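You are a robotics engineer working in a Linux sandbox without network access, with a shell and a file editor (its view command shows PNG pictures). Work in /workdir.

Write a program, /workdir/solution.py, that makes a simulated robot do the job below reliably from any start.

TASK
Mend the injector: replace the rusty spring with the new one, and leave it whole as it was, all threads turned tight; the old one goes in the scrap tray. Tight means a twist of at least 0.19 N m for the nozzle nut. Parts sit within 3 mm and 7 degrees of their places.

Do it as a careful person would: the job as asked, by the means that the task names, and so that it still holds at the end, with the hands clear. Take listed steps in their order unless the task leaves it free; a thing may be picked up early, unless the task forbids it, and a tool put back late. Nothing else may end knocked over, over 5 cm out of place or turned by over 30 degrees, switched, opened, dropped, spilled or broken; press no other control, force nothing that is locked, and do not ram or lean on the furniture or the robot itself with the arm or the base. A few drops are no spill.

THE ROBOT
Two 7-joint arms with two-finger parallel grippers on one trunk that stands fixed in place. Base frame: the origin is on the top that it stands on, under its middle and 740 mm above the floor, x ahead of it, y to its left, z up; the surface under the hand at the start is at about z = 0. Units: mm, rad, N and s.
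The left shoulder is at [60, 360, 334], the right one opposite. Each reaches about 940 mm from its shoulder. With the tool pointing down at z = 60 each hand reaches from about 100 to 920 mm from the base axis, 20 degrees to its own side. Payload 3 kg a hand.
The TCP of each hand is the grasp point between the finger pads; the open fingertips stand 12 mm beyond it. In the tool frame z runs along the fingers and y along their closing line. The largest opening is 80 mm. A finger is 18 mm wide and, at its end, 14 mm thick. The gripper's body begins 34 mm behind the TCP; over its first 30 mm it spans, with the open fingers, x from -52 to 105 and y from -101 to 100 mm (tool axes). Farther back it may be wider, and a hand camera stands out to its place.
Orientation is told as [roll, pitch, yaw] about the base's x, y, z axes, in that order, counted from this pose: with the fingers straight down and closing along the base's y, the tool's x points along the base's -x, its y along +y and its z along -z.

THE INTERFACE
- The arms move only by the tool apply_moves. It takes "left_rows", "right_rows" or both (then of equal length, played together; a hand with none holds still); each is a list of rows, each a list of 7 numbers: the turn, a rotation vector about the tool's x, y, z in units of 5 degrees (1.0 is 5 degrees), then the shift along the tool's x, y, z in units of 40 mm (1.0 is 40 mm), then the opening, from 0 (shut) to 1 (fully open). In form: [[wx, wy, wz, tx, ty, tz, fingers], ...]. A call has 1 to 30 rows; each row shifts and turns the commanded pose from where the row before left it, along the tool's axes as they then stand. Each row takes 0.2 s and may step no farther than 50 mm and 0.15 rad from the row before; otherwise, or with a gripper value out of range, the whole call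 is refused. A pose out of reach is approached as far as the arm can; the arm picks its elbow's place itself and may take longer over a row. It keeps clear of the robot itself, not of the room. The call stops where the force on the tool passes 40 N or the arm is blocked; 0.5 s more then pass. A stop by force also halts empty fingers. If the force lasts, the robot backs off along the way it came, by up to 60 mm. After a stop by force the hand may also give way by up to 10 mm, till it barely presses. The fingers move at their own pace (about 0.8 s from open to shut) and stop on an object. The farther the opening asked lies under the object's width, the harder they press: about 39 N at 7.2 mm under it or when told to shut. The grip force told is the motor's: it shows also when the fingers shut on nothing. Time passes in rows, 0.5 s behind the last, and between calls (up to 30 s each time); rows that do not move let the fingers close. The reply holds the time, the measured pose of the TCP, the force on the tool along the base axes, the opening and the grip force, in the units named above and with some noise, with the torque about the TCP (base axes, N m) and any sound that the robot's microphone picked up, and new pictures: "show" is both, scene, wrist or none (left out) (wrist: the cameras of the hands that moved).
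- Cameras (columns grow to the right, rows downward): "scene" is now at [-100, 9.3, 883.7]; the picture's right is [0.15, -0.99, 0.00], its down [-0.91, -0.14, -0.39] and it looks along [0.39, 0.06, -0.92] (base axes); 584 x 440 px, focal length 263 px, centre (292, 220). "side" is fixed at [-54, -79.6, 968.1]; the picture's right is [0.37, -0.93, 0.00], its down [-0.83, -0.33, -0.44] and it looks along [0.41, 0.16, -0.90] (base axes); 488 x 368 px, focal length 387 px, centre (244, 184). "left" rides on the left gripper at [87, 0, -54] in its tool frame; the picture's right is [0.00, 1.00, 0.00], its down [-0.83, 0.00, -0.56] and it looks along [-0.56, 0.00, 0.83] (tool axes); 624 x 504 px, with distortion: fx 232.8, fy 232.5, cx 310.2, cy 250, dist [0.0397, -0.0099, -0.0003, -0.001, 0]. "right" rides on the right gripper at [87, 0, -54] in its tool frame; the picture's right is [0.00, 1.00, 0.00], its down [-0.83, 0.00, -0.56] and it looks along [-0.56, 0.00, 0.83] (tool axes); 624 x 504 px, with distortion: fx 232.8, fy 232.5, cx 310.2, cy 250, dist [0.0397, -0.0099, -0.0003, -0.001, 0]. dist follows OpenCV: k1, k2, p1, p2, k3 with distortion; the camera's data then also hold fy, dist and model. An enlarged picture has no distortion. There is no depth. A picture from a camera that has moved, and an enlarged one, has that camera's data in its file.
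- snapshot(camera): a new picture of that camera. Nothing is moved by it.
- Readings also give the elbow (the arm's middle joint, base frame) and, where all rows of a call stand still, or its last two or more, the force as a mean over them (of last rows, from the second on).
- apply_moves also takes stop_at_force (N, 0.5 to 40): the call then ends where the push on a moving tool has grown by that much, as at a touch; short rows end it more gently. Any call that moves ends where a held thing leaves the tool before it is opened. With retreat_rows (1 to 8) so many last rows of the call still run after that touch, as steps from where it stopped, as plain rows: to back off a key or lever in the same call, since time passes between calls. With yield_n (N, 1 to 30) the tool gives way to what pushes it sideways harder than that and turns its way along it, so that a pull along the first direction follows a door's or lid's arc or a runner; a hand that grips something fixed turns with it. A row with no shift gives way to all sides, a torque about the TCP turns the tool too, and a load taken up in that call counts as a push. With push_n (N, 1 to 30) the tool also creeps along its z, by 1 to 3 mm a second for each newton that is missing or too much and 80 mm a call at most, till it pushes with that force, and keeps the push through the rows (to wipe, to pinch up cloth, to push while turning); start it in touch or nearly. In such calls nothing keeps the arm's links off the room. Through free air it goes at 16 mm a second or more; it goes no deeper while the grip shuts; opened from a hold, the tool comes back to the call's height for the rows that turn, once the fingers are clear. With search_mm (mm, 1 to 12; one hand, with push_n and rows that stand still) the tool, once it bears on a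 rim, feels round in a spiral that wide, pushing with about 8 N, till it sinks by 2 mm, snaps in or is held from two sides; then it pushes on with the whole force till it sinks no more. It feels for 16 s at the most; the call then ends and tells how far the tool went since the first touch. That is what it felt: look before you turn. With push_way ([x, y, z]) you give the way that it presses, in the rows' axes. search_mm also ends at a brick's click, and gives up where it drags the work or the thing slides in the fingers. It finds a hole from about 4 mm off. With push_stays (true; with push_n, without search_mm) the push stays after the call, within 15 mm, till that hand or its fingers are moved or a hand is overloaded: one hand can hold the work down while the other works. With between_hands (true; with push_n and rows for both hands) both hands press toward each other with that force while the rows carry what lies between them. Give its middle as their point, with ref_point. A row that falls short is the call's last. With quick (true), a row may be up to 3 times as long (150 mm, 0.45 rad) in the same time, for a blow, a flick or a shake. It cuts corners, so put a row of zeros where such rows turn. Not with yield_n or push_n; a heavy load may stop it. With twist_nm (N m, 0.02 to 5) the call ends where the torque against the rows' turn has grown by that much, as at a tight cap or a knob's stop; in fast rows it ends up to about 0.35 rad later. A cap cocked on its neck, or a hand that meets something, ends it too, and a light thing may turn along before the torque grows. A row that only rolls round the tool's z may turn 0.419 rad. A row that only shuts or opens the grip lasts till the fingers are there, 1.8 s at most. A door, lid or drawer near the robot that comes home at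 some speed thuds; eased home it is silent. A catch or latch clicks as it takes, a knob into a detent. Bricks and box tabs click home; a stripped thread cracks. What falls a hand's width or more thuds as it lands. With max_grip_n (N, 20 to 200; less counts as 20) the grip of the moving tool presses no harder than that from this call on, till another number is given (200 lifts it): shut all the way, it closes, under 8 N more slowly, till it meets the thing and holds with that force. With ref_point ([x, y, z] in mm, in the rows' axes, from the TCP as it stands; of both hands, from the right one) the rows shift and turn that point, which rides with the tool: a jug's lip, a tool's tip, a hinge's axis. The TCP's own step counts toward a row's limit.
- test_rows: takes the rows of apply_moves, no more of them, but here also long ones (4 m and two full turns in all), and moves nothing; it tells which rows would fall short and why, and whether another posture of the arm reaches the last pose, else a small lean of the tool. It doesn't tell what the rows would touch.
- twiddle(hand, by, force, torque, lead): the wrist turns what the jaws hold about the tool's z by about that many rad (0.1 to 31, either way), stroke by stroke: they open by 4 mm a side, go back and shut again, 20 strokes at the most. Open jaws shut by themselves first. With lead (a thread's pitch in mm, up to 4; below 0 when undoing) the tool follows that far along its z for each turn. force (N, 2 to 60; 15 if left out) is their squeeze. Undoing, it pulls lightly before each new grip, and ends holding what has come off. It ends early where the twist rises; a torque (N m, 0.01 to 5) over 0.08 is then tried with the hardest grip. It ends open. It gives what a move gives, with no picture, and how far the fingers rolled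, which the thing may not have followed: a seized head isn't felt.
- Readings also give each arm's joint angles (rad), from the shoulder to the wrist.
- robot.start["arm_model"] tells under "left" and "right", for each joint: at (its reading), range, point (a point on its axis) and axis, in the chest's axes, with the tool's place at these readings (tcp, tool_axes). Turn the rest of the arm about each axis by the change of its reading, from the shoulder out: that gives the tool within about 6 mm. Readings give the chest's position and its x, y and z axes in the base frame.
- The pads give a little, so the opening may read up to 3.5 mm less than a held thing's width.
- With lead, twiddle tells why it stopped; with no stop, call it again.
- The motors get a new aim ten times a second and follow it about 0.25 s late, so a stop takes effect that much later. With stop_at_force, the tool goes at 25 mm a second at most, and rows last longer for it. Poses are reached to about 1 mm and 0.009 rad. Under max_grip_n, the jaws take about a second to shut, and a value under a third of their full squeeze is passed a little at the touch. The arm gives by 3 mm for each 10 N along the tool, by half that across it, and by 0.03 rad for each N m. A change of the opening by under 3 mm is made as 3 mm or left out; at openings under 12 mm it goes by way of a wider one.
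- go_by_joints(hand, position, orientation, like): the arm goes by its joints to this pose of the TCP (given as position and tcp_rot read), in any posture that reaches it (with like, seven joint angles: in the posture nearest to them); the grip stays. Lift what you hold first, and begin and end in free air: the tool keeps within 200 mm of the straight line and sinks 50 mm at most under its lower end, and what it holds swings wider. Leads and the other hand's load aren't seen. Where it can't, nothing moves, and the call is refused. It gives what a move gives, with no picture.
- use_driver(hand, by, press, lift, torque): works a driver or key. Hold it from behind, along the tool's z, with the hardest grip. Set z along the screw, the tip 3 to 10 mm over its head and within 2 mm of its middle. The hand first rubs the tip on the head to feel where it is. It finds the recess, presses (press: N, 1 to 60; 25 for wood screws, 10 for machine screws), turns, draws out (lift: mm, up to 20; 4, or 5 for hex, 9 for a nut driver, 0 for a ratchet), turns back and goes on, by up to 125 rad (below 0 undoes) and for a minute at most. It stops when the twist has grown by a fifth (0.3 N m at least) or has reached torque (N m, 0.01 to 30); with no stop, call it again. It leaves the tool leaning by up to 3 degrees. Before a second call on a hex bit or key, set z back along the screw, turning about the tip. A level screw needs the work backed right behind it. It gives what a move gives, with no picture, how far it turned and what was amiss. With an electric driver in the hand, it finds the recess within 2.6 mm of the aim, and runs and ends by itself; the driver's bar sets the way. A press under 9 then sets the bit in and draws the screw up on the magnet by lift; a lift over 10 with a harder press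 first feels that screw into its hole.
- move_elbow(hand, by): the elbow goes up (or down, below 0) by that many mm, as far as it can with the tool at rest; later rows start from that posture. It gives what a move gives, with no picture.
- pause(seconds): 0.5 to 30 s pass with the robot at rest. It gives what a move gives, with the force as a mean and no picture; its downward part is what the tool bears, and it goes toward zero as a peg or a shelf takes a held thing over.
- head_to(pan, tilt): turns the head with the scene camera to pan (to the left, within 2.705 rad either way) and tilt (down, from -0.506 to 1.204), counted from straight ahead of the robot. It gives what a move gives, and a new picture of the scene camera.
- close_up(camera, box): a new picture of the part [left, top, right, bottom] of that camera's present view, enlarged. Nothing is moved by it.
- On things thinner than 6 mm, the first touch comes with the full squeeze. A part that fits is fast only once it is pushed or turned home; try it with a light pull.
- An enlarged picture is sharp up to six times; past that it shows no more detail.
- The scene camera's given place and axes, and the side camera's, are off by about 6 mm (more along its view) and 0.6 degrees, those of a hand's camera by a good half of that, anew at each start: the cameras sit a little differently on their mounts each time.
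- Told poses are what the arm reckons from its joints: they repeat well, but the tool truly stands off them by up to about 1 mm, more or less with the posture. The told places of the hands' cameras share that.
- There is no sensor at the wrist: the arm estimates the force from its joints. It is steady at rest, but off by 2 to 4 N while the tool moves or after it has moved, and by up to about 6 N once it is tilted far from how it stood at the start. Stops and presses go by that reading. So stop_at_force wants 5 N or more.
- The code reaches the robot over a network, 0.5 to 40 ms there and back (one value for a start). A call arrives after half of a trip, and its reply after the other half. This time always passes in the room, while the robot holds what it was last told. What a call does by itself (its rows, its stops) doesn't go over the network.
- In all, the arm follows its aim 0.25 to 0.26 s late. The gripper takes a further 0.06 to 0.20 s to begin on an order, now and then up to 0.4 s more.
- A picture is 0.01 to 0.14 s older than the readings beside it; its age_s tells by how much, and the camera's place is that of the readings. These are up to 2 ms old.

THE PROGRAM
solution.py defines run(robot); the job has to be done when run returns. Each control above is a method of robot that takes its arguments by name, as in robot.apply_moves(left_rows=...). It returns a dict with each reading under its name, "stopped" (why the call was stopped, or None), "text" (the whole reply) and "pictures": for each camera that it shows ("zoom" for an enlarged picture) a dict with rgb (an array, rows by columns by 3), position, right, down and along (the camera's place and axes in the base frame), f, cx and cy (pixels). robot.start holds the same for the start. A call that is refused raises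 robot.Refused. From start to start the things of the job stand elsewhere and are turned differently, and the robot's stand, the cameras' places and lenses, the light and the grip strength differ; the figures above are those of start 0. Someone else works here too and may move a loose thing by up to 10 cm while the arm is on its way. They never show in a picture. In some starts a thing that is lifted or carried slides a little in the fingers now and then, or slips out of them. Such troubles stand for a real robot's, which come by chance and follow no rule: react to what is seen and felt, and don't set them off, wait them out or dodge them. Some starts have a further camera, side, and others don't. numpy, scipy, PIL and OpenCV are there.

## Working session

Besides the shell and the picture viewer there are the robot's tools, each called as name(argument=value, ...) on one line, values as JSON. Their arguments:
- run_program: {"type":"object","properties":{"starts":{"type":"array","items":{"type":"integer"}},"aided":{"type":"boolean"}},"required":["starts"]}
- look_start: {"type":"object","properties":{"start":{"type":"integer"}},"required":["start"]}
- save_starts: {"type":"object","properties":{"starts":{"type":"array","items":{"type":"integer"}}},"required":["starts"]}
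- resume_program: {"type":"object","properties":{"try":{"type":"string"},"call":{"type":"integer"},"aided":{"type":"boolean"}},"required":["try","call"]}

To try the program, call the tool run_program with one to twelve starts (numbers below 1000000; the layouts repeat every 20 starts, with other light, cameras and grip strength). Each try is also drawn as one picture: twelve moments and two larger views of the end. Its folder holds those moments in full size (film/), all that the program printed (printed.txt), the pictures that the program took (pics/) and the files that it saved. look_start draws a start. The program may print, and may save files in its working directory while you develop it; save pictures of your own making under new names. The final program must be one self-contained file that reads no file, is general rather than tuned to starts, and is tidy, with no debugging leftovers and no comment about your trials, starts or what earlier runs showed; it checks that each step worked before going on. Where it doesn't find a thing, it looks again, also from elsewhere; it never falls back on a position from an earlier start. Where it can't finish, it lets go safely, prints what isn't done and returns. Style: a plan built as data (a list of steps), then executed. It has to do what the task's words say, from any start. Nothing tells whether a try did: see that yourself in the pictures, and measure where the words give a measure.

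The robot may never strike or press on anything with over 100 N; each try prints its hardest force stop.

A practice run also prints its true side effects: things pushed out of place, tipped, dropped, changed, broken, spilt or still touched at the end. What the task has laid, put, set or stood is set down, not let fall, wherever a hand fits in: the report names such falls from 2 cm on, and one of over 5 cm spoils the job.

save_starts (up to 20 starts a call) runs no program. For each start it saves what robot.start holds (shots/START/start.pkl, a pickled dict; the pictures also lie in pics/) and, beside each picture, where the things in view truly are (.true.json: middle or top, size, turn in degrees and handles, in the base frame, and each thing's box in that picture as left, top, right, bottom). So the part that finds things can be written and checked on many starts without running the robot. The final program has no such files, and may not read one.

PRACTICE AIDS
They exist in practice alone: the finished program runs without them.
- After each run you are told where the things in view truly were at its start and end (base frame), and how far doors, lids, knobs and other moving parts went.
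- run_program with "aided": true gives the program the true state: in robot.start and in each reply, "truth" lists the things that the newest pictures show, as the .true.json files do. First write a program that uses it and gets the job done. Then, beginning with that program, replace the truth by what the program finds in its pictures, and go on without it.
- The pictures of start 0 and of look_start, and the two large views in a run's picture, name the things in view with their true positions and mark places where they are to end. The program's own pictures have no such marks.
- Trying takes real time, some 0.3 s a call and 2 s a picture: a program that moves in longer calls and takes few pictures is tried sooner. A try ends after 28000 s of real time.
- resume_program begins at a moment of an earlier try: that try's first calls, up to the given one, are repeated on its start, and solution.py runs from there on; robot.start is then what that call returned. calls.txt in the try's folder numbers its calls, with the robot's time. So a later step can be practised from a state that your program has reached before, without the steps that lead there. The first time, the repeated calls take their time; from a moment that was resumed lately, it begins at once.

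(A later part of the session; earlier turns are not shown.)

```bash
cd /workdir && cat src/40_arm* && sed -n 1,260p src/50_job*
```

```text
# ---------------------------------------------------------------- one arm

GRIP_FORCE = 40


class Arm:
    """Moves one hand through poses (x, y, z, yaw, tilt) and takes pictures with its camera."""

    def __init__(self, robot, hand):
        self.robot, self.hand = robot, hand
        self.chain = Chain(robot.start, hand)
        self.reply = robot.start
        self.opening = 80.0
        self.pose = np.zeros(5)
        self.resync()
        self.lens = {key: value for key, value in robot.start["pictures"][hand].items() if key != "rgb"}
        self.lens_size = np.array(robot.start["pictures"][hand]["rgb"].shape[1::-1])
        told = View(self.lens)
        self.camera_place, self.camera_axes = (told.origin - self.position) @ self.axes, told.axes @ self.axes
        self.mount = np.zeros(6)

    def reading(self, name):
        return np.array(self.reply[f"{self.hand}_{name}"], float)

    @property
    def position(self):
        return self.reading("position")

    @property
    def axes(self):
        return Rotation.from_euler("xyz", self.reading("tcp_rot")).as_matrix() @ FINGERS_DOWN

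    @property
    def joints(self):
        return self.reading("joint angles")

    @property
    def gap(self):
        return float(self.reading("finger_gap"))

    def resync(self):
        """Take the measured pose for the commanded one."""
        self.aim = self.position, self.axes
        closing, along = self.axes[:, 1], self.axes[:, 2]
        yaw = self.pose[3] + wrapped(bearing_of(closing) - 90 - self.pose[3])
        tilt = np.degrees(np.arctan2(-along @ about_z(yaw)[:, 0], -along[2]))
        self.pose = np.array([*self.position, yaw, tilt])

    def send(self, rows, **options):
        self.reply = self.robot.apply_moves(**{f"{self.hand}_rows": np.array(rows, float).tolist()}, **options)

    def move(self, *corners, step=40.0, **options):
        """Go along straight lines through the corners; tells whether the last one was reached."""
        poses = [self.pose]
        for corner in corners:
            way = corner - poses[-1]
            count = np.ceil(max(np.linalg.norm(way[:3]) / step, np.linalg.norm(way[3:]) / 7.5) - 1e-3)
            poses += list(np.linspace(poses[-1], corner, int(count) + 1)[1:])
        poses = poses[1:] + [np.array(corners[-1], float)] * 2
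        for first in range(0, len(poses), 30):
            rows = []
            for self.pose in poses[first:first + 30]:
                (place, axes), self.aim = self.aim, (self.pose[:3], hand_axes(self.pose))
                spin = np.degrees(turn_of(axes.T @ self.aim[1])) / 5
                rows.append([*spin, *((self.aim[0] - place) @ axes / 40), self.opening / 80])
            wrist, yaw = self.joints[6], poses[first][3]
            self.send(rows, **options)
            if self.reply["stopped"] or "out of reach" in self.reply["text"]:
                self.pose = np.array([*self.position, yaw + self.chain.sense * np.degrees(wrist - self.joints[6]), 0])
                self.resync()
                return False
        if not options:
            self.correct_aim()
        return True

    def correct_aim(self):
        """In free air, a lasting miss means that the commanded pose is not the one believed."""
        miss, twist = self.position - self.aim[0], turn_of(self.axes @ self.aim[1].T)
        self.aim = (self.aim[0] + miss * (1.0 if np.linalg.norm(miss) > 1.2 else 0.35),
                    turn(twist * (1.0 if np.linalg.norm(twist) > 0.012 else 0.25)) @ self.aim[1])

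    def raised(self, z):
        return np.array([*self.pose[:2], z, *self.pose[3:]])

    def set_fingers(self, opening):
        self.opening = opening
        self.send([[0, 0, 0, 0, 0, 0, opening / 80]] * 3, max_grip_n=GRIP_FORCE)

    def raise_elbow(self):
        """Bring an elbow that has drifted aside back over the line from the shoulder to the wrist; tells whether it had."""
        shoulder, elbow, wrist = self.chain.frames(self.joints[None])[0][0, [0, 3, 5]]
        drifted = abs((elbow - shoulder) @ unit(np.cross(UP, wrist - shoulder))) > 70
        if drifted:
            self.reply = self.robot.move_elbow(hand=self.hand, by=200)
        return drifted

    def twiddle(self, **options):
        wrist = self.joints[6]
        self.reply = self.robot.twiddle(hand=self.hand, **options)
        self.pose[3] += self.chain.sense * np.degrees(wrist - self.joints[6])
        self.resync()

    def middle_yaw(self, point):
        """The yaw over point at which the wrist is about in the middle of its range."""
        return bearing_of(point - self.chain.shoulder) - np.degrees(self.chain.sense * self.chain.range[6].mean())

    def within_wrist(self, poses):
        """The same poses, with yaws that lie within half a turn of the wrist's middle."""
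        middle = self.middle_yaw(poses[:, :3])
        return np.column_stack([poses[:, :3], middle + wrapped(poses[:, 3] - middle), poses[:, 4]])

    def stow(self, away_from):
        """Swing up and out, leaning away from a point."""
        way, side = self.chain.shoulder - away_from, self.chain.side
        end = side * np.clip(side * np.arctan2(way[1], way[0]) % (2 * np.pi), np.radians(90), np.radians(135))
        self.move(self.raised(max(self.pose[2], SAFE_HEIGHT + 70)))
        for bearing in np.linspace(self.joints[0], self.chain.sense * end, 4)[1:]:
            joints = np.array([bearing, 0.1, 0, 1.5, 0, 1.54, 0])
            _, _, tcp, tool = self.chain.frames(joints[None])
            angles = Rotation.from_matrix(tool[0] @ FINGERS_DOWN).as_euler("xyz")
            self.reply = self.robot.go_by_joints(hand=self.hand, position=tcp[0].tolist(), orientation=angles.tolist(),
                                                 like=joints.tolist())
        self.pose[3] = np.degrees(end)
        self.resync()

    def bulk(self, resting):
        """The base and shoulder as obstacles, and for a resting arm the rest of it."""
        shoulder = self.chain.shoulder
        blocks = [Block(shoulder - [40, 0, 0], 25, (40, 10), 80), Block(shoulder, 140, radius=72),
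                  Block(shoulder, 400, radius=63 if resting else 130)]
        if resting:
            blocks.append(Block(shoulder, 900, (0, 70), 65, self.chain.sense * np.degrees(self.joints[0]), under=250))
        return blocks

    def view(self, picture):
        view = View(picture, self.mount)
        told = View(picture)
        view.tool_axes = told.axes.T @ self.camera_axes
        view.tcp = told.origin - view.tool_axes @ self.camera_place
        view.gap = self.gap
        return view

    def look(self):
        return self.view(self.robot.snapshot(camera=self.hand)["pictures"][self.hand])

    def look_at(self, points):
        """An enlarged picture that holds all the points."""
        right, down, along = self.camera_axes @ self.axes.T
        lens = dict(self.lens, position=self.position + self.axes @ self.camera_place, right=right, down=down, along=along)
        pixels = View(lens, self.mount).project(points)
        half = np.clip((np.ptp(pixels, axis=0) / self.lens_size).max() / 2, 1 / 12, 0.5) * self.lens_size
        middle = np.clip((pixels.min(0) + pixels.max(0)) / 2, half, self.lens_size - half)
        box = [int(round(edge)) for edge in (*(middle - half), *(middle + half))]
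        return self.view(self.robot.close_up(camera=self.hand, box=box)["pictures"]["zoom"])

    def rate(self, goals, penalties, tool_points, blocks, hover, margin):
        """The cost of the best free way to each promising goal, infinite where there is none, and that way's corners."""
        costs, best = np.full(len(goals), np.inf), np.zeros((len(goals), 4, 5))
        room = room_for_hand(goals[:, None], tool_points, blocks, upright=True)
        bounds = np.where(room > margin, penalties + crowding(room), np.inf)
        floor, level = sorted([self.pose[2], goals[:, 2].min() + hover])
        heights = [floor, level] + [level + more for more in (30, 70, 130, 210, 300) if level + more < 420]
        for batch, height in itertools.product(np.array_split(np.argsort(bounds), len(goals) // 80 + 1), heights):
            chosen = batch[bounds[batch] + 0.08 * (height - floor) < costs.min() + 10]
            ways = routes(self.pose, goals[chosen], hover, height)
            cost = penalties[chosen] + 0.08 * (ways[:, 1:3, 2].mean(1) - floor) + self.strain(ways, tool_points, blocks, margin)
            better = cost < costs[chosen]
            costs[chosen[better]], best[chosen[better]] = cost[better], ways[better]
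        return costs, best

    def strain(self, ways, tool_points, blocks, margin):
        """Costs of ways for turning, for passing close to things and for ending near the limits of the joints."""
        least_slack = np.clip(self.chain.slack(self.joints) - 0.06, 0.0, 0.12)
        costs, joints = 0.04 * np.abs(ways[:, 3, 3] - self.pose[3]), np.tile(self.joints, (len(ways), 1))
        for leg, (paths, needed) in enumerate(zip(legs_of(ways), (-np.inf, margin + 5, margin))):
            free = np.nonzero(costs < np.inf)[0]
            if len(free):
                postures, miss = self.chain.follow(joints[free], paths[free])
                room = np.minimum(room_for_hand(paths[free], tool_points, blocks, upright=leg != 1),
                                  room_for_arm(self.chain, postures, blocks))
                fine = (miss < 3) & (self.chain.slack(postures).min(1) > least_slack) & (room > needed)
                costs[free] += np.where(fine, crowding(room), np.inf)
                joints[free] = postures[:, -1]
        return costs + 60 * np.maximum(0.45 - self.chain.slack(joints), 0) + 2 * np.abs(joints[:, 6] - self.chain.range[6].mean())


# ---------------------------------------------------------------- the job

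@dataclass
class Part:
    """A part of the injector; heights on it are counted from its foot."""

    shape: Shape
    under: str          # what it is fitted on
    home: float         # height of its foot when it is put in place
    tips: tuple         # how far down the fingertips go when it stands, best first
    side_grip: float    # where the TCP goes when it lies
    slant: float = 92   # how far the fingers may be off its axis when it is fitted

    @property
    def width(self):
        return 2 * self.shape.radius


PARTS = {
    "rusty spring": Part(SPRING, "body", 96, (6,), 15),
    "new spring": Part(SPRING, "body", 96, (6, 15, 23), 22),
    "spring seat": Part(SEAT, "new spring", 120, (15.5,), 12, slant=22),
    "spring cage": Part(CAGE, "spring seat", 96, (15, 30), 30),
    "nozzle": Part(NOZZLE, "spring cage", 144, (16, 24), 17),
    "nozzle nut": Part(NUT, "nozzle", 91.3, (51, 66), 62),
}
BODY_FOOT, TIGHT_NUT_FOOT, NOZZLE_TIP, TRAY_FLOOR = 68, 85, 183, 4
THREAD_PITCH = 1.25
TIGHTENING_TORQUE = 0.4
SEEN, CLEARLY_SEEN = 0.45, 0.6
FIRM = 1e-3
LENGTHWISE = 0     # in place of the fingers' slack across a part


def stand_blocks(centre, yaw):
    """The stand and the injector's body, with its inlet on the side that the yaw points to."""
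    sizes = [(10, (35, 57)), (6, (13, 79)), (59, (23, 45)), (77, (10, 42)), (69, (22, 22))]
    inlet = Block(centre + 20 * about_z(yaw)[:, 0], 52, (17, 9), yaw=yaw)
    body = [Block(centre, top, radius=radius, work=True) for top, radius in ((84, 18), (96, 15), (104, 5))]
    return [Block(centre, top, half, yaw=yaw) for top, half in sizes] + [inlet] + body


def tray_blocks(tray):
    walls = [((x, y), (4, 53) if x else (68, 4)) for x, y in ((-64, 0), (64, 0), (0, -49), (0, 49))]
    return [tray] + [Block(tray.centre + about_z(tray.yaw)[:, :2] @ at, tray.top, half, yaw=tray.yaw) for at, half in walls]


def block_round(solid):
    way = solid.top - solid.middle
    return Block(solid.middle, solid.hull()[:, 2].max(), (np.hypot(*way[:2]), 0), solid.shape.radius, bearing_of(way), work=True)


def tip_depth(tilts):
    """How far the lowest corner of a fingertip is below the TCP."""
    return 12 * np.cos(np.radians(tilts)) + 9 * np.abs(np.sin(np.radians(tilts)))


class Job:
    def __init__(self, robot):
        self.robot = robot
        self.arm = None
        self.fixed, self.leaflet, self.tray = [], None, None
        self.solids = {}        # where each part last rested
        self.guesses = {}       # where a part that left the fingers may have come to rest
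        self.overviews = []     # poses of the hand, with what its camera saw there at the outset
        self.spots = None       # bare places on the bench
        self.spot_room = None   # and the room around each
        self.held = None        # the name of the part in the fingers
        self.hold = None        # that part in the tool's frame
        self.bound_for = None   # and at the place that it is being carried to
        self.scrapped = self.tight = False

    @property
    def centre(self):
        return at_height(self.solids["body"].foot, 0)

    # ------------------------------------------------------------ getting about

    def blocks(self, without=None):
        blocks = self.fixed + ([self.leaflet] if self.leaflet else []) + (tray_blocks(self.tray) if self.tray else [])
        if self.solids and PARTS.keys() - self.solids.keys():
            blocks.append(Block(self.centre, NOZZLE_TIP, radius=NUT.radius, work=True))
        return blocks + [block_round(solid) for name, solid in self.solids.items() if name not in (self.held, without, "body")]

    def pile_top(self, point, without=None):
        tops = [solid.hull()[:, 2].max() for name, solid in self.solids.items()
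                if name not in (self.held, without) and apart(solid.middle, point) < 9]
        return max(tops + [point[2]])

    def load(self):
        return self.hold.carried(self.arm.position, self.arm.axes)

    def tool_points(self):
        return np.vstack([finger_skin(self.arm.gap), self.hold.hull()]) if self.held else finger_skin(self.arm.opening)

    def go(self, *corners, **options):
        """Move the hand; tells whether it got there, and notices a part that leaves the fingers."""
        arrived = self.arm.move(*corners, **options)
        if self.held and ("left the tool" in self.arm.reply["text"] or self.arm.gap < 2):
            self.arm.set_fingers(0)
            if self.arm.gap < 2:
                name, self.held = self.held, None
                self.guesses[name] = sorted([self.solids.pop(name), self.bound_for],
                                            key=lambda solid: apart(solid.middle, self.arm.position))
                raise Lost(f"the {name} is not in the fingers")
            self.sight_held()
        return arrived

    def guarded(self, goal, step=2.5, force=9):
        return self.go(goal, step=step, stop_at_force=force)

    def travel(self, goals, penalties=0.0, hover=0.0, margin=2.5, without=None):
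        """Go to hover above the best of the goals, and tell which one that is."""
        if not self.held:
            self.arm.raise_elbow()
        for attempt in range(4):
            costs, ways = self.arm.rate(goals, penalties + np.zeros(len(goals)), self.tool_points(), self.blocks(without), hover, margin)
            index = costs.argmin()
            if costs[index] == np.inf:
                if attempt or not self.held or not self.arm.raise_elbow():
                    break
            elif self.go(*ways[index, 1:3], goals[index] + hover * RISE, step=20 if self.held else 40):
                return index
        raise NoWay("there is no free way for the arm")

    def yaws(self, point, step=15):
        return self.arm.middle_yaw(point) + spread(150, step)

    def hover_over(self, point, turn_by, leeway):
        """Bring the TCP to about a point, with the wrist turned by about so much from its middle."""
        shifts = spread(leeway, max(leeway, 1))
        changes = grid(shifts, shifts, [0, leeway], spread(45, 15), [0])
        self.travel(np.array([*point, self.arm.middle_yaw(point) + turn_by, 0]) + changes,
                    np.linalg.norm(changes * [1, 1, 1, 2, 0], axis=1) / 12)

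    def overview(self, point, turn_by):
        self.hover_over(at_height(point, SAFE_HEIGHT), turn_by, 60)
        return self.arm.pose.copy(), self.arm.look()

    # ------------------------------------------------------------ survey

    def find_injector(self):
        """Choose the arm, and return its first sighting of the nut and the injector's rough place."""
        arms = [Arm(self.robot, hand) for hand in ("left", "right")]
        views = [View(self.robot.start["pictures"]["scene"])]
        places = area((450, 0), 560, 12)
        for attempt in range(4):
            rough = at_height(search(views, STAND_FROM_AFAR, places, (12, 12, 0))[0], 0)
            self.arm, idle = sorted(arms, key=lambda arm: abs(apart(rough, arm.chain.shoulder) - 550))
            idle.stow(rough)
            self.fixed = TRUNK + self.arm.bulk(False) + idle.bulk(True)
            self.arm.move(self.arm.raised(max(self.arm.pose[2], SAFE_HEIGHT)))
            self.overviews = [self.overview(rough, -120)]
            place, score = search([self.overviews[0][1]], STAND_PATTERN, area(rough, 60, 8, range(0, 180, 15)), (8, 8, 15))
            sightings = self.sight_nut(place) if score > 0.4 else []
            if sightings:
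                return sightings, place
            places = places[apart(places, rough) > 40]
            self.arm.stow(rough)
            views = [View(self.robot.head_to(pan=pan, tilt=1.0)["pictures"]["scene"]) for pan in (-0.4, 0.4)]
        raise Trouble("the injector is not to be seen")

    def sight_nut(self, place):
        guess = Solid(NUT, at_height(place, TIGHT_NUT_FOOT))
        view = self.arm.look_at(guess.hull(16))
        nut = fit([view], guess, [18, 18, 15, 0, 0, 0], [20, 20, 20, 0.01, 0.01, FIRM])
        return [(view, view.axes @ (nut.top - view.origin))] if nut.score > 0.55 else []

    def calibrate(self, sightings):
        """Measure the hand camera's mount; returns the injector's place on the bench."""
        if len(sightings) < 2:
            raise Trouble("the nozzle nut is not clearly seen")
        self.arm.mount, place = calibrate(*zip(*sightings), TIGHT_NUT_FOOT + NUT.height)
        for _, view in self.overviews:
            view.remount(self.arm.mount)
        return at_height(place, 0)

    def find(self, name, views, pattern, places, steps, least):
        """Search the views for a pattern; where that fails and the hand is empty, look from round about."""
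        place, score = search(views, pattern, places, steps)
        for way in RIM[::8]:
            if score < least and not self.held:
                with suppress(NoWay):
                    views = [self.overview(places.mean(0) + 130 * way, turn_by)[1] for turn_by in (-70, 70)]
                    place, score = search(views, pattern, places, steps)
        if score < least:
            raise (Lost if self.held else Trouble)(f"the {name} is not to be seen")
        return place

    def find_leaflet(self, views, centre):
        places = area(centre, 400, 14, range(0, 360, 6))
        facing = np.abs(wrapped(places[:, 2] + 90 - bearing_of(places - centre))) < 66
        edge = self.find("leaflet", views, LEAFLET_PATTERN, places[facing], (14, 14, 6), 0.35)
        self.leaflet = Block(at_height(edge, 0) + 97 * about_z(edge[2])[:, 1], 270, (215, 101), yaw=edge[2], lean=0.58)

    def find_tray(self, views, centre, reach):
        place = self.find("scrap tray", views, TRAY_PATTERN, area(centre, reach, 10, range(0, 180, 12)), (10, 10, 12), 0.25)
        self.tray = Block(at_height(place, 0), 29, (68, 53), yaw=place[2], work=True)

    def survey(self):
        sightings, place = self.find_injector()
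        for turn_by in (0, 120):
            self.overviews.append(self.overview(place, turn_by))
            sightings += self.sight_nut(place)
        views = [view for _, view in self.overviews]
        centre = self.calibrate(sightings)
        self.find_leaflet(views, centre)
        for turn_by in (120, 0, -120):
            self.hover_over(at_height(centre, NOZZLE_TIP + 22), turn_by, 0)
            sightings += self.sight_nut(centre)
        centre = self.calibrate(sightings)

        yaw = search(views, STAND_PATTERN, area(centre, 0, 1, range(0, 180, 6)), (0, 0, 6))[0][2]
        to_leaflet = bearing_of(self.leaflet.centre - centre)
        self.fixed += stand_blocks(centre, min(yaw - 90, yaw + 90, key=lambda side: abs(wrapped(side - to_leaflet))))
        self.solids = {name: Solid(part.shape, at_height(centre, part.home)) for name, part in PARTS.items()}
        self.solids["nozzle nut"] = Solid(NUT, at_height(centre, TIGHT_NUT_FOOT))
        self.solids["body"] = Solid(BODY, at_height(centre, BODY_FOOT))
        self.find_tray(views, centre, 400)
        place = self.find("new spring", views, SPRING_PATTERN, area(centre, 350, 6), (6, 6, 0), 0.45)
        self.solids["new spring"] = Solid(SPRING, at_height(place, 0))
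        self.spots, self.spot_room = bare_spots(views, centre, 280, 36)

    # ------------------------------------------------------------ looking at parts

    def screens(self, name, near):
        """What may hide a part that is near a point."""
        things = [solid for other, solid in self.solids.items() if other not in (name, self.held) and apart(solid.foot, near) < 130]
        things += [block for block in self.blocks() if not block.work and block.distance(near) < 80 and block.top > near[2]]
        return things + ([self.load()] if self.held else [])

    def sight(self, name, view=None, span=6.0):
        """Measure a part near its known place, also if it sits high or askew; tells whether it is there, None if hidden."""
        guess = self.solids[name]
        view = view or self.arm.look_at(guess.hull(span + 2))
        screens = self.screens(name, guess.foot)
        if len(guess.outline(view, screens)[0]) < 75:
            return None
        found = fit([view], guess, [span, span, 0, 0, 0, 0.1 * (guess.lean > 20)], [span, span, 0.05, 0.01, 0.01, 0.1], others=screens)
        if found.score < CLEARLY_SEEN and guess.base > 40 and not self.held:
            rise = max(self.pile_top(guess.foot, name) - guess.foot[2], 8) / 2
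            high = Solid(guess.shape, guess.foot + rise * UP)
            askew = fit([self.arm.look_at(np.vstack([high.hull(8) + side * rise * UP for side in (-1, 1)]))], high,
                        [4, 4, rise + 3, 0.2, 0.2, 0], [4, 4, rise + 3, 0.15, 0.15, FIRM], high.middle, others=screens)
            found = askew if askew.score > max(found.score + 0.15, CLEARLY_SEEN - 0.05) else found
        if found.score > SEEN:
            self.solids[name] = found
        return bool(found.score > SEEN)

    def sight_held(self, also=np.zeros((0, 3))):
        """Measure how the held part sits in the fingers: as it did, slid down, or anyhow. Returns the picture."""
        view = self.arm.look_at(np.vstack([self.load().hull(6), self.load().hull(6) - 10 * UP, also]))
        guess, axes = self.hold.carried(view.tcp, view.tool_axes), about_z(self.arm.pose[3])
        lower = Solid(guess.shape, guess.foot - 9 * UP, guess.axis)
        found = fit([view], guess, [3, 1, 0, 0, 0, 0], [2, 1, 0.25, 0.005, 0.02, 0.005], view.tcp, axes)
        for lead, span, doubt in ((0.1, [0, 0, 13, 0, 0, 0], [0.5, 0.5, 12, 0.005, 0.02, 0.005]),
                                  (0.15, [8, 0, 13, 0, 0.4, 0], [6, 1, 12, 0.01, 0.3, 0.01])):
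            if found.score + lead < 0.85:
```

```bash
cd /workdir && sed -n 260,735p src/50_job*
```

```text
            if found.score + lead < 0.85:
                slid = fit([view], lower, span, doubt, view.tcp, axes)
                found = slid if slid.score > found.score + lead else found
        if found.score > SEEN - 0.1:
            self.hold = found.held_in(view.tcp, view.tool_axes)
        return view

    def take_stock(self):
        """After a surprise: check each part at its place, and search for the missing wherever the bench has changed."""
        if self.held:
            self.set_down()
        near, views = self.arm.position, []
        self.go(self.arm.raised(max(self.arm.pose[2] + 30, 130)), step=20)
        self.arm.set_fingers(70)
        self.go(self.arm.raised(max(self.arm.pose[2], 300)))
        for pose, _ in self.overviews:
            self.travel(pose[None], margin=-1.5)
            views.append(self.arm.look())
        self.find_leaflet(views, self.centre)
        self.find_tray(views, self.tray.centre, 150)
        missing = []
        for name in reversed(PARTS):
            guesses = [self.solids[name]] if name in self.solids else self.guesses.pop(name, [])
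            if not (name == "rusty spring" and self.scrapped or any(self.confirm(name, guess) for guess in guesses)):
                missing.append(name)
        for name in missing:
            if not (name == "spring seat" and self.seat_on_nut() and self.confirm(name, self.seat_on_nut())):
                known = [solid.hull(3) for solid in self.solids.values()] + [self.leaflet.hull()]
                known += [Solid(NUT, self.centre + height * UP).hull(3) for height in (TIGHT_NUT_FOOT, NOZZLE_TIP - NUT.height)]
                self.seek(name, changed_places([view for _, view in self.overviews], views, near, known, PARTS[name].shape.height, 10))

    def seat_on_nut(self):
        """The spring seat as it would rest with its stub in the hole of the nut, if that stands on the bench."""
        nut = self.solids["nozzle nut"]
        return Solid(SEAT, nut.top - 6 * UP) if nut.lean < 5 and nut.base < 10 else None

    def confirm(self, name, guess):
        """Whether a part is at a place, seen from up to three sides; one that is covered counts as there."""
        self.solids[name], verdicts = guess, []
        height = max(self.pile_top(guess.foot, name) + guess.shape.height + 30, 130)
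        for turn_by in (0, -110, 110):
            with suppress(NoWay):
                self.hover_over(at_height(guess.foot, height), turn_by, 30)
                verdicts.append(self.sight(name))
                if verdicts[-1] or (verdicts == [None] and self.on_injector(name)):
                    return True
        if False in verdicts:
            del self.solids[name]
        return False not in verdicts

    def seek(self, name, places):
        best = Solid(PARTS[name].shape, places[0])
        for place in places:
            best = best_first([best, self.inspect(name, at_height(place, TRAY_FLOOR * self.tray.covers(place)))])[0]
            if best.score > CLEARLY_SEEN - 0.05:
                break
        if best.score < SEEN - 0.05:
            raise Trouble(f"the {name} is not to be seen")
        self.solids[name] = best

    def inspect(self, name, place):
        """The part as it would best fit what is seen at a place from three sides, with its score."""
        shape, views = PARTS[name].shape, []
        for turn_by in (-110, 0, 110):
            with suppress(NoWay):
                self.hover_over(at_height(place, 130 if apart(place, self.centre) < 380 else 190), turn_by, 60)
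                views.append(self.arm.look_at(np.vstack([place + RIM * (0.7 * shape.height + 18) + z * UP for z in (0, 35)])))
        if not views:
            return Solid(shape, place)
        found = recognise(views, shape, place, self.screens(name, place))
        blue = max(sample(view.colour("blue", 3.0), view.project(found.hull(-3)))[:, 0].mean() for view in views) > 0.3
        if blue != (name == "new spring") or any(np.linalg.norm(found.middle - other.middle) < 10 for other in self.solids.values()):
            found.score = 0
        return found

    # ------------------------------------------------------------ taking

    def grips(self, name, solid, slack):
        """The opening and poses for gripping a part, and penalties by how awkward it will then be to stand it up."""
        part, lean, opening = PARTS[name], solid.lean, PARTS[name].width + slack
        if lean < 20:
            tilts = spread(min(32, part.slant - 2), 8) if solid.base < 40 else [0]
            poses = grid(*solid.middle[:2, None], part.tips, self.yaws(solid.foot, 7.5), tilts)
            penalties = 0.7 * np.abs(poses[:, 4]) + 1.2 * (poses[:, 2] - part.tips[0])
            poses[:, 2] += solid.foot[2] + tip_depth(poses[:, 4])
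        elif lean > 160:
            poses = grid(*solid.at(8)[:, None], self.yaws(solid.foot), [-45, -40, -35])
            penalties = np.zeros(len(poses))
        elif slack == LENGTHWISE:
            opening = solid.shape.height + 14
            poses = grid(*solid.middle[:, None], bearing_of(solid.axis) + grid([-90, 90], spread(12, 12)).sum(1), spread(40, 10))
            poses = np.vstack([poses + [*(aside * about_z(bearing_of(solid.axis))[:2, 1]), 0, 0, 0] for aside in spread(4, 4)])
            penalties = 0.3 * np.abs(poses[:, 4]) + 2 * apart(poses, solid.middle)
        else:
            point = solid.at(part.tips[0] + 12 if lean < 60 else part.side_grip)
            back, askew, tilts = grid([0, 180], spread(1.3 * slack - 5, 8), np.arange(-30, 51, 5)).T
            poses = np.column_stack([np.tile(point, (len(back), 1)), bearing_of(solid.axis) + back + askew, tilts])
            slant = np.abs(tilts + np.where(back, lean, -lean))
            left = slant - np.where(back, 50, 30)
            penalties = 0.5 * slant + 1.0 * np.maximum(left, 0) + 60 * (slant > part.slant) + 1.2 * np.abs(askew)
        poses[:, 2] = np.maximum(poses[:, 2], solid.base + 2 + tip_depth(poses[:, 4]))
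        return opening, self.arm.within_wrist(poses), penalties

    def take(self, name):
        solid = self.solids[name]
        slacks, blocked = [17, 10], []
        if 20 <= solid.lean <= 160:
            slacks += [30, LENGTHWISE] if solid.shape.height < 60 else [30]
        for margin, slack in itertools.product((2.5, -1.5), slacks):
            with suppress(NoWay):
                for attempt in range(3):
                    self.arm.opening, goals, penalties = self.grips(name, self.solids[name], slack)
                    for goal in blocked:
                        penalties += 60 * (np.linalg.norm(goals - goal, axis=1) < 12)
                    goal = goals[self.travel(goals, penalties, 45, margin)]
                    before = self.solids[name]
                    if self.sight(name) is False and not self.confirm(name, before):
                        raise Lost(f"the {name} is not where it was")
                    shift = self.solids[name].middle - before.middle
                    if np.linalg.norm(shift) < 3 and np.abs(goal + 45 * RISE - self.arm.pose).max() < 1:
                        goal[:2] += shift[:2]
                        self.go(goal + 45 * RISE)
                        if self.guarded(goal, step=5) and self.pull(name):
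                            return
                        self.let_go()
                        blocked.append(goal)
            if len(blocked) > 3:
                break
        if self.solids[name].base > 40:
            raise Trouble(f"the {name} could not be taken")
        self.rake(name)

    def pull(self, name):
        """Grip a part and draw it straight up, clear of what it stood on; tells whether it came."""
        solid = self.bound_for = self.solids[name]
        self.hold = solid.held_in(self.arm.position, self.arm.axes).squared()
        self.arm.set_fingers(0)
        self.held = name
        clear = self.arm.raised(self.arm.pose[2] + self.pile_top(at_height(solid.middle, solid.base)) - solid.base + 18)
        came = any(self.guarded(clear, step=5, force=20) for attempt in range(2))
        if came:
            self.sight_held()
        return came

    def strokes(self, solid, blocks):
        """Starts and shifts of the shut fingertips that would push a part into the open, and a penalty for each."""
        lengths, radius = np.arange(0, 131, 10), solid.shape.radius
        for bearing in bearing_of(solid.axis) + np.arange(0, 360, 45):
            way, across = about_z(bearing)[:, :2].T
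            hulls = solid.hull() + lengths[:, None, None] * way
            room = np.min([block.distance(hulls) for block in blocks] + [880 - apart(hulls, self.arm.chain.shoulder)], (0, 2))
            room = np.where(np.minimum.accumulate(room) < min(room[0], 10) - 3, -np.inf, np.minimum(room, 90))
            extent = ((solid.middle - solid.hull()) @ way).max()
            rolls = solid.lean > 60 and extent < radius + 1
            for yaw, tilt, behind, aside in grid(self.yaws(solid.foot), np.arange(-30, 46, 15),
                                                 [1.2, 0.85, 0.55][:3 if rolls else 1], spread(6, 6)):
                tips = FINGERTIPS @ hand_axes(np.array([0, 0, 0, yaw, tilt])).T
                lift = 0.6 * radius if behind > 1 else radius * (1 + np.sqrt(1 - behind ** 2)) - 2
                tcp = solid.middle - (behind * extent + (tips @ way).max()) * way + aside * across
                tcp[2] = solid.base + lift + tip_depth(tilt)
                yield [*tcp, yaw, tilt, *(lengths[room.argmax()] * way), 0, 0,
                       40 * (1.2 - behind) + 2 * abs(aside) + 10 * ((bearing - bearing_of(solid.axis)) % 90 > 1) - 1.5 * room.max()]

    def rake(self, name):
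        """Push a part that cannot be gripped out into the open."""
        self.arm.opening, solid = 0, self.solids[name]
        blocks = self.blocks(without=name)
        starts, shifts, penalties = np.split(np.array(list(self.strokes(solid, blocks))), [5, 10], axis=1)
        room = np.min([room_for_hand((starts + part * shifts)[:, None], finger_skin(0), blocks, upright=True)
                       for part in (0.1, 0.3, 0.6, 1)], 0)
        penalties = np.where((room > 0) & shifts.any(1), penalties[:, 0] + crowding(room), np.inf)
        index = self.travel(starts, penalties, 45, -1.5, without=name)
        self.guarded(starts[index], step=5, force=6)
        self.guarded(self.arm.pose + shifts[index], step=5, force=15)
        raise Lost(f"the {name} has been pushed out")

    # ------------------------------------------------------------ putting

    def let_go(self):
        if self.held:
            self.arm.set_fingers(min(max(self.arm.gap, PARTS[self.held].width - 8) + 12, 80))
            self.held = None
        self.go(self.arm.raised(self.arm.pose[2] + 45), step=20)

    def upright_tilt(self):
        """The tilt of the hand at which the held part stands upright."""
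        return np.degrees(np.arctan2(self.hold.axis[0], -self.hold.axis[2]))

    def standing(self, foot, yaws, tilt):
        """Poses of the hand, at that tilt if it will do, that stand the held part upright on a point."""
        poses = grid(*foot[:, None], yaws, [tilt if abs(tilt - self.upright_tilt()) < 1.5 else self.upright_tilt()])
        return np.column_stack([poses[:, :3] - hand_axes(poses) @ self.hold.foot, poses[:, 3:]])

    def fit_on(self, under, height):
        """Stand the held part on another one, with its foot at a height."""
        name, foot = self.held, at_height(self.solids[under].top, height)
        if abs(self.upright_tilt()) > PARTS[name].slant or abs(self.hold.axis[1]) > 0.5:
            raise NoWay(f"the {name} lies across the fingers")
        self.bound_for, hover = Solid(self.hold.shape, foot), self.pile_top(foot) - height + 18
        self.travel(self.standing(foot, self.yaws(foot), round(self.arm.pose[4])), hover=hover)
        offsets = [np.zeros(3)] * 2 + list(0.8 * RIM[::6])
        for attempt in range(12):
            seen = self.sight(under, self.sight_held(self.solids[under].hull(3)[-24:]), 3.0)
            if seen is False and not self.on_injector(under):
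                raise Lost(f"the {under} is not where it was")
            foot = at_height(self.solids[under].top, height)
            goal = self.standing(foot + offsets[0], self.arm.pose[3:4], self.arm.pose[4])[0]
            if np.abs(goal + hover * RISE - self.arm.pose).max() < 3 and self.go(goal + (hover - 13) * RISE, step=10):
                inwards = (self.centre - foot)[:2] / 2 if hover > 40 and self.on_injector(under) else (0, 0)
                self.guarded(goal + [*inwards, -0.4, 0, 0])
                if self.arm.position[2] < goal[2] + 2.5:
                    return self.release(Solid(self.hold.shape, foot))
                offsets = offsets[1:] + offsets[:1]
            self.go(goal + hover * RISE, step=10)
        raise Trouble(f"the {name} does not go into its place")

    def release(self, solid, span=4.0):
        """Let the held part go where it now is, and see that it stays there."""
        name = self.held
        self.solids[name] = solid
        self.let_go()
        if self.sight(name, span=span) is False:
            raise Lost(f"the {name} is not where it was put")

    def free_spots(self, count):
        """Bare spots for the held part near the injector, well within reach and apart from other things, and their costs."""
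        cost = 0.06 * apart(self.spots, self.centre) + 0.15 * np.maximum(90 - self.spot_room, 0)
        cost += 0.12 * np.maximum(np.abs(apart(self.spots, self.arm.chain.shoulder) - 610) - 120, 0)
        for block in self.blocks():
            gap = block.distance(self.spots)
            cost += np.where(gap < 40, np.inf, (0.2 * block.work) * np.maximum(70 + 0.5 * self.hold.shape.height - gap, 0) / 2)
        chosen = []
        for index in np.argsort(cost):
            if len(chosen) < count and cost[index] < np.inf and all(apart(self.spots[chosen], self.spots[index]) > 45):
                chosen.append(index)
        if not chosen:
            raise Trouble("there is no free spot on the bench")
        return list(zip(self.spots[chosen], cost[chosen]))

    def put_at(self, spot, yaw, tilt):
        """The pose of the hand at which the held part touches the bench over a spot, and the part as it then settles."""
        solid = self.hold.carried(spot, hand_axes(np.array([*spot, yaw, tilt])))
        shift = at_height(spot - solid.middle, -solid.base)
        return np.array([*(spot + shift), yaw, tilt]), Solid(solid.shape, solid.foot + shift, solid.axis).settled(0)

    def restings(self):
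        """Tilts of the hand at which the held part can be let go on the bench, those that leave it most upright first."""
        poses = np.array([self.put_at(np.zeros(3), 0, tilt)[0] for tilt in round(self.arm.pose[4]) + spread(160, 1)])
        room = room_for_hand(poses[:, None], finger_skin(0), [], upright=True)
        fine = (room > 5) & (poses[:, 2] > tip_depth(poses[:, 4]) - 4) & (np.abs(poses[:, 4]) < 66)
        tilts, leans = poses[:, 4], np.degrees(np.arccos(np.clip((hand_axes(poses) @ self.hold.axis)[:, 2], -1, 1)))
        for rest, leeway in self.hold.shape.rests.items():
            for extreme in (0.2, 3):
                costs = np.abs(leans - rest) + 0.1 * np.abs(tilts - self.arm.pose[4]) + extreme * np.maximum(np.abs(tilts) - 20, 0)
                costs = np.where(fine & (np.abs(leans - rest) <= leeway), costs + 0.3 * crowding(room), np.inf)
                if costs.min() < np.inf:
                    yield tilts[costs.argmin()]

    def find_rest(self):
        """Carry the held part to above the best place for it on the bench; returns the pose that sets it down."""
        spots = self.free_spots(10)
        for tilt in dict.fromkeys(self.restings()):
            goals, solids, costs = zip(*[(*self.put_at(spot, yaw, tilt), cost) for spot, cost in spots for yaw in self.yaws(spot)])
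            with suppress(NoWay):
                index = self.travel(np.array(goals), np.array(costs) + self.regrip_costs(goals, solids), 40)
                self.bound_for = solids[index]
                return goals[index]
        raise Trouble(f"the {self.held} cannot be set down")

    def set_down(self):
        """Stand the held part on the bench, or else lay it there so that the next grip on it can be a better one."""
        name = self.held
        for attempt in range(4):
            goal = self.find_rest()
            self.sight_held()
            goal[2] = self.arm.position[2] - self.load().base
            self.go(goal + 35 * RISE)
            self.guarded(goal + 5 * RISE, step=5)
            self.guarded(goal - 0.4 * RISE)
            if self.arm.position[2] < goal[2] + 6:
                return self.release(self.load().settled(0), 8)
            elsewhere = apart(self.spots, self.bound_for.middle) > 60
            self.spots, self.spot_room = self.spots[elsewhere], self.spot_room[elsewhere]
            self.go(self.arm.pose + 40 * RISE, step=20)
        raise Trouble(f"the {name} cannot be set down")

    def regrip_costs(self, goals, solids):
        """How hard it will be to take the held part better when it has been laid down in each of these ways."""
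        if solids[0].lean < 20:
            return 0.0
        regrips = []
        for goal, solid in zip(goals, solids):
            opening, poses, penalties = self.grips(self.held, solid, 17)
            regrips.append(poses[(penalties + np.abs(poses[:, 3] - goal[3]) + 2 * np.abs(poses[:, 4] - 5) ** 2 / 100).argmin()])
        ways = routes(self.arm.pose, np.array(regrips), 45, 200)
        costs = self.arm.strain(ways, finger_skin(opening), self.blocks(), 2.5)
        return np.minimum(costs - min(costs.min(), 1000), 120) + 60 * (apart(np.array(goals), self.solids[self.held].middle) < 45)

    def carry(self, name, under, height):
        self.take(name)
        try:
            self.fit_on(under, height)
        except NoWay:
            self.set_down()

    # ------------------------------------------------------------ turning the nut

    def turn_nut(self, by, **options):
        """Twiddle the nut, starting with room in the wrist for a stroke that way; returns why that ended."""
        nut, part = self.solids["nozzle nut"], PARTS["nozzle nut"]
        lowest = nut.foot[2] if by < 0 else TIGHT_NUT_FOOT
        grip = max(part.tips[0] + 12, NOZZLE_TIP - 29 - lowest)
        pose = np.array([*nut.at(grip), self.arm.middle_yaw(nut.foot) + 75 * np.sign(by), 0])
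        self.arm.set_fingers(part.width + 20)
        if np.linalg.norm(self.arm.pose[:3] - pose[:3]) > 12:
            self.travel(pose[None], hover=50)
            if not self.guarded(pose, step=5):
                raise Lost("the fingers do not go round the nozzle nut")
        self.go(pose)
        self.arm.raise_elbow()
        self.arm.twiddle(by=by, force=30, lead=np.sign(by) * THREAD_PITCH, **options)
        guess = Solid(NUT, at_height(nut.foot, self.arm.position[2] - grip))
        found = fit([self.arm.look_at(guess.hull(8))], guess, [2, 2, 8, 0, 0, 0], [1, 1, 8, 0.02, 0.02, FIRM])
        self.solids["nozzle nut"] = found if found.score > SEEN else guess
        return self.arm.reply["stopped"] or ""

    def unscrew(self, name):
        for attempt in range(8):
            off = "come off" in self.turn_nut(-31)
            if (off or self.solids[name].foot[2] > PARTS[name].home - 1) and self.pull(name):
                return
            self.held = None
        raise Trouble(f"the {name} does not come off")

    # ------------------------------------------------------------ steps of the plan

    def remove(self, name):
        if name == "nozzle nut" and self.is_fitted(name):
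            self.unscrew(name)
        else:
            self.take(name)
        self.set_down()

    def rest_on_nut(self, name):
        if self.seat_on_nut():
            self.carry(name, "nozzle nut", self.seat_on_nut().foot[2])
        else:
            self.remove("nozzle nut")

    def scrap(self, name):
        self.take(name)
        for attempt in range(4):
            foot = at_height(self.tray.centre, TRAY_FLOOR)
            goals = grid(*foot[:, None], self.yaws(foot), self.arm.pose[4] + spread(30, 10))
            axes = hand_axes(goals)
            goals[:, :2] -= (axes @ self.hold.middle)[:, :2]
            goals[:, 2] -= (axes @ self.tool_points().T)[:, 2].min(1)
            goal = goals[self.travel(goals, 0.8 * np.abs(goals[:, 4] - self.arm.pose[4]), hover=110)]
            self.find_tray([self.arm.look()], foot, 150)
            if apart(self.tray.centre, foot) < 12:
                self.go(goal + 35 * RISE, step=20)
                self.guarded(goal)
                return self.release(self.load().settled(TRAY_FLOOR), 12)
        raise Trouble("the scrap tray does not stay in its place")

    def install(self, name):
        self.carry(name, PARTS[name].under, PARTS[name].home)

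    def tighten(self, name):
        firm = 0
        for attempt in range(12):
            firm = firm + 1 if "torque asked for" in self.turn_nut(2 if firm else 31, torque=TIGHTENING_TORQUE) else 0
            self.tight = firm == 2 and self.solids[name].foot[2] < TIGHT_NUT_FOOT + 1.5
            if self.tight:
                return
            if firm == 2:
                self.turn_nut(-7)
                firm = 0
        raise Trouble(f"the {name} does not come tight")

    def withdraw(self):
        """Set down what is still held, and take the hand clear."""
        if self.held:
            with suppress(Trouble):
                self.set_down()
        if self.held:
            self.guarded(self.arm.raised(12), step=5)
        self.let_go()
        self.go(self.arm.raised(max(self.arm.pose[2], SAFE_HEIGHT)))

    # ------------------------------------------------------------ checks of the plan

    def is_surveyed(self):
        return self.spots is not None

    def on_injector(self, name):
        return apart(self.solids[name].middle, self.centre) < 22 and self.solids[name].base > 60

    def is_fitted(self, name):
        solid = self.solids[name]
        return self.on_injector(name) and solid.lean < 5 and solid.foot[2] < PARTS[name].home + 2.5

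    def is_out_of_the_way(self, name):
        """Whether a part is off the injector, or else all that belongs under it is in place."""
        under = PARTS[name].under
        return not self.on_injector(name) or under == "body" or (self.is_fitted(under) and self.is_out_of_the_way(under))

    def is_scrapped(self, name):
        solid = self.solids[name]
        self.scrapped = self.scrapped or (solid.base < 15 and self.tray.distance(solid.middle * [1, 1, 0]) < -8)
        return self.scrapped

    def is_tight(self, name):
        return self.tight

    def is_clear(self):
        return self.arm.pose[2] >= SAFE_HEIGHT


@dataclass
class Step:
    title: str
    action: Callable
    check: Callable
    arguments: tuple = ()


PLAN = [
    Step("find the injector, the new spring and the tray", Job.survey, Job.is_surveyed),
    Step("unscrew the nozzle nut and set it aside", Job.remove, Job.is_out_of_the_way, ("nozzle nut",)),
    Step("set the nozzle aside", Job.remove, Job.is_out_of_the_way, ("nozzle",)),
    Step("set the spring cage aside", Job.remove, Job.is_out_of_the_way, ("spring cage",)),
    Step("rest the spring seat on the nut", Job.rest_on_nut, Job.is_out_of_the_way, ("spring seat",)),
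    Step("put the rusty spring in the scrap tray", Job.scrap, Job.is_scrapped, ("rusty spring",)),
    Step("fit the new spring", Job.install, Job.is_fitted, ("new spring",)),
    Step("fit the spring seat", Job.install, Job.is_fitted, ("spring seat",)),
    Step("fit the spring cage", Job.install, Job.is_fitted, ("spring cage",)),
    Step("fit the nozzle", Job.install, Job.is_fitted, ("nozzle",)),
    Step("set the nozzle nut on its thread", Job.install, Job.is_fitted, ("nozzle nut",)),
    Step("screw the nozzle nut tight", Job.tighten, Job.is_tight, ("nozzle nut",)),
    Step("take the hand clear", Job.withdraw, Job.is_clear),
]
MOST_TRIES = 12


def execute(job, step):
    try:
        step.action(job, *step.arguments)
    except Lost as surprise:
        print(f"Taking stock: {surprise}.")
        for attempt in range(3):
            with suppress(Lost):
                return job.take_stock()
        raise


def run(robot):
    """Always work on the first step whose check fails, so that a step which has come undone is done again."""
    job, tries = Job(robot), Counter()
    while step := next((step for step in PLAN if not step.check(job, *step.arguments)), None):
        try:
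            tries[step.title] += 1
            if tries[step.title] > MOST_TRIES:
                raise Trouble("a step keeps failing")
            print(f"Step: {step.title}.")
            execute(job, step)
        except (Trouble, robot.Refused) as trouble:
            print(f"Stopped: {trouble}. Not done: {'; '.join(later.title for later in PLAN[PLAN.index(step):])}.")
            with suppress(Trouble, robot.Refused):
                job.withdraw()
            return
    print("The injector is mended.")
```

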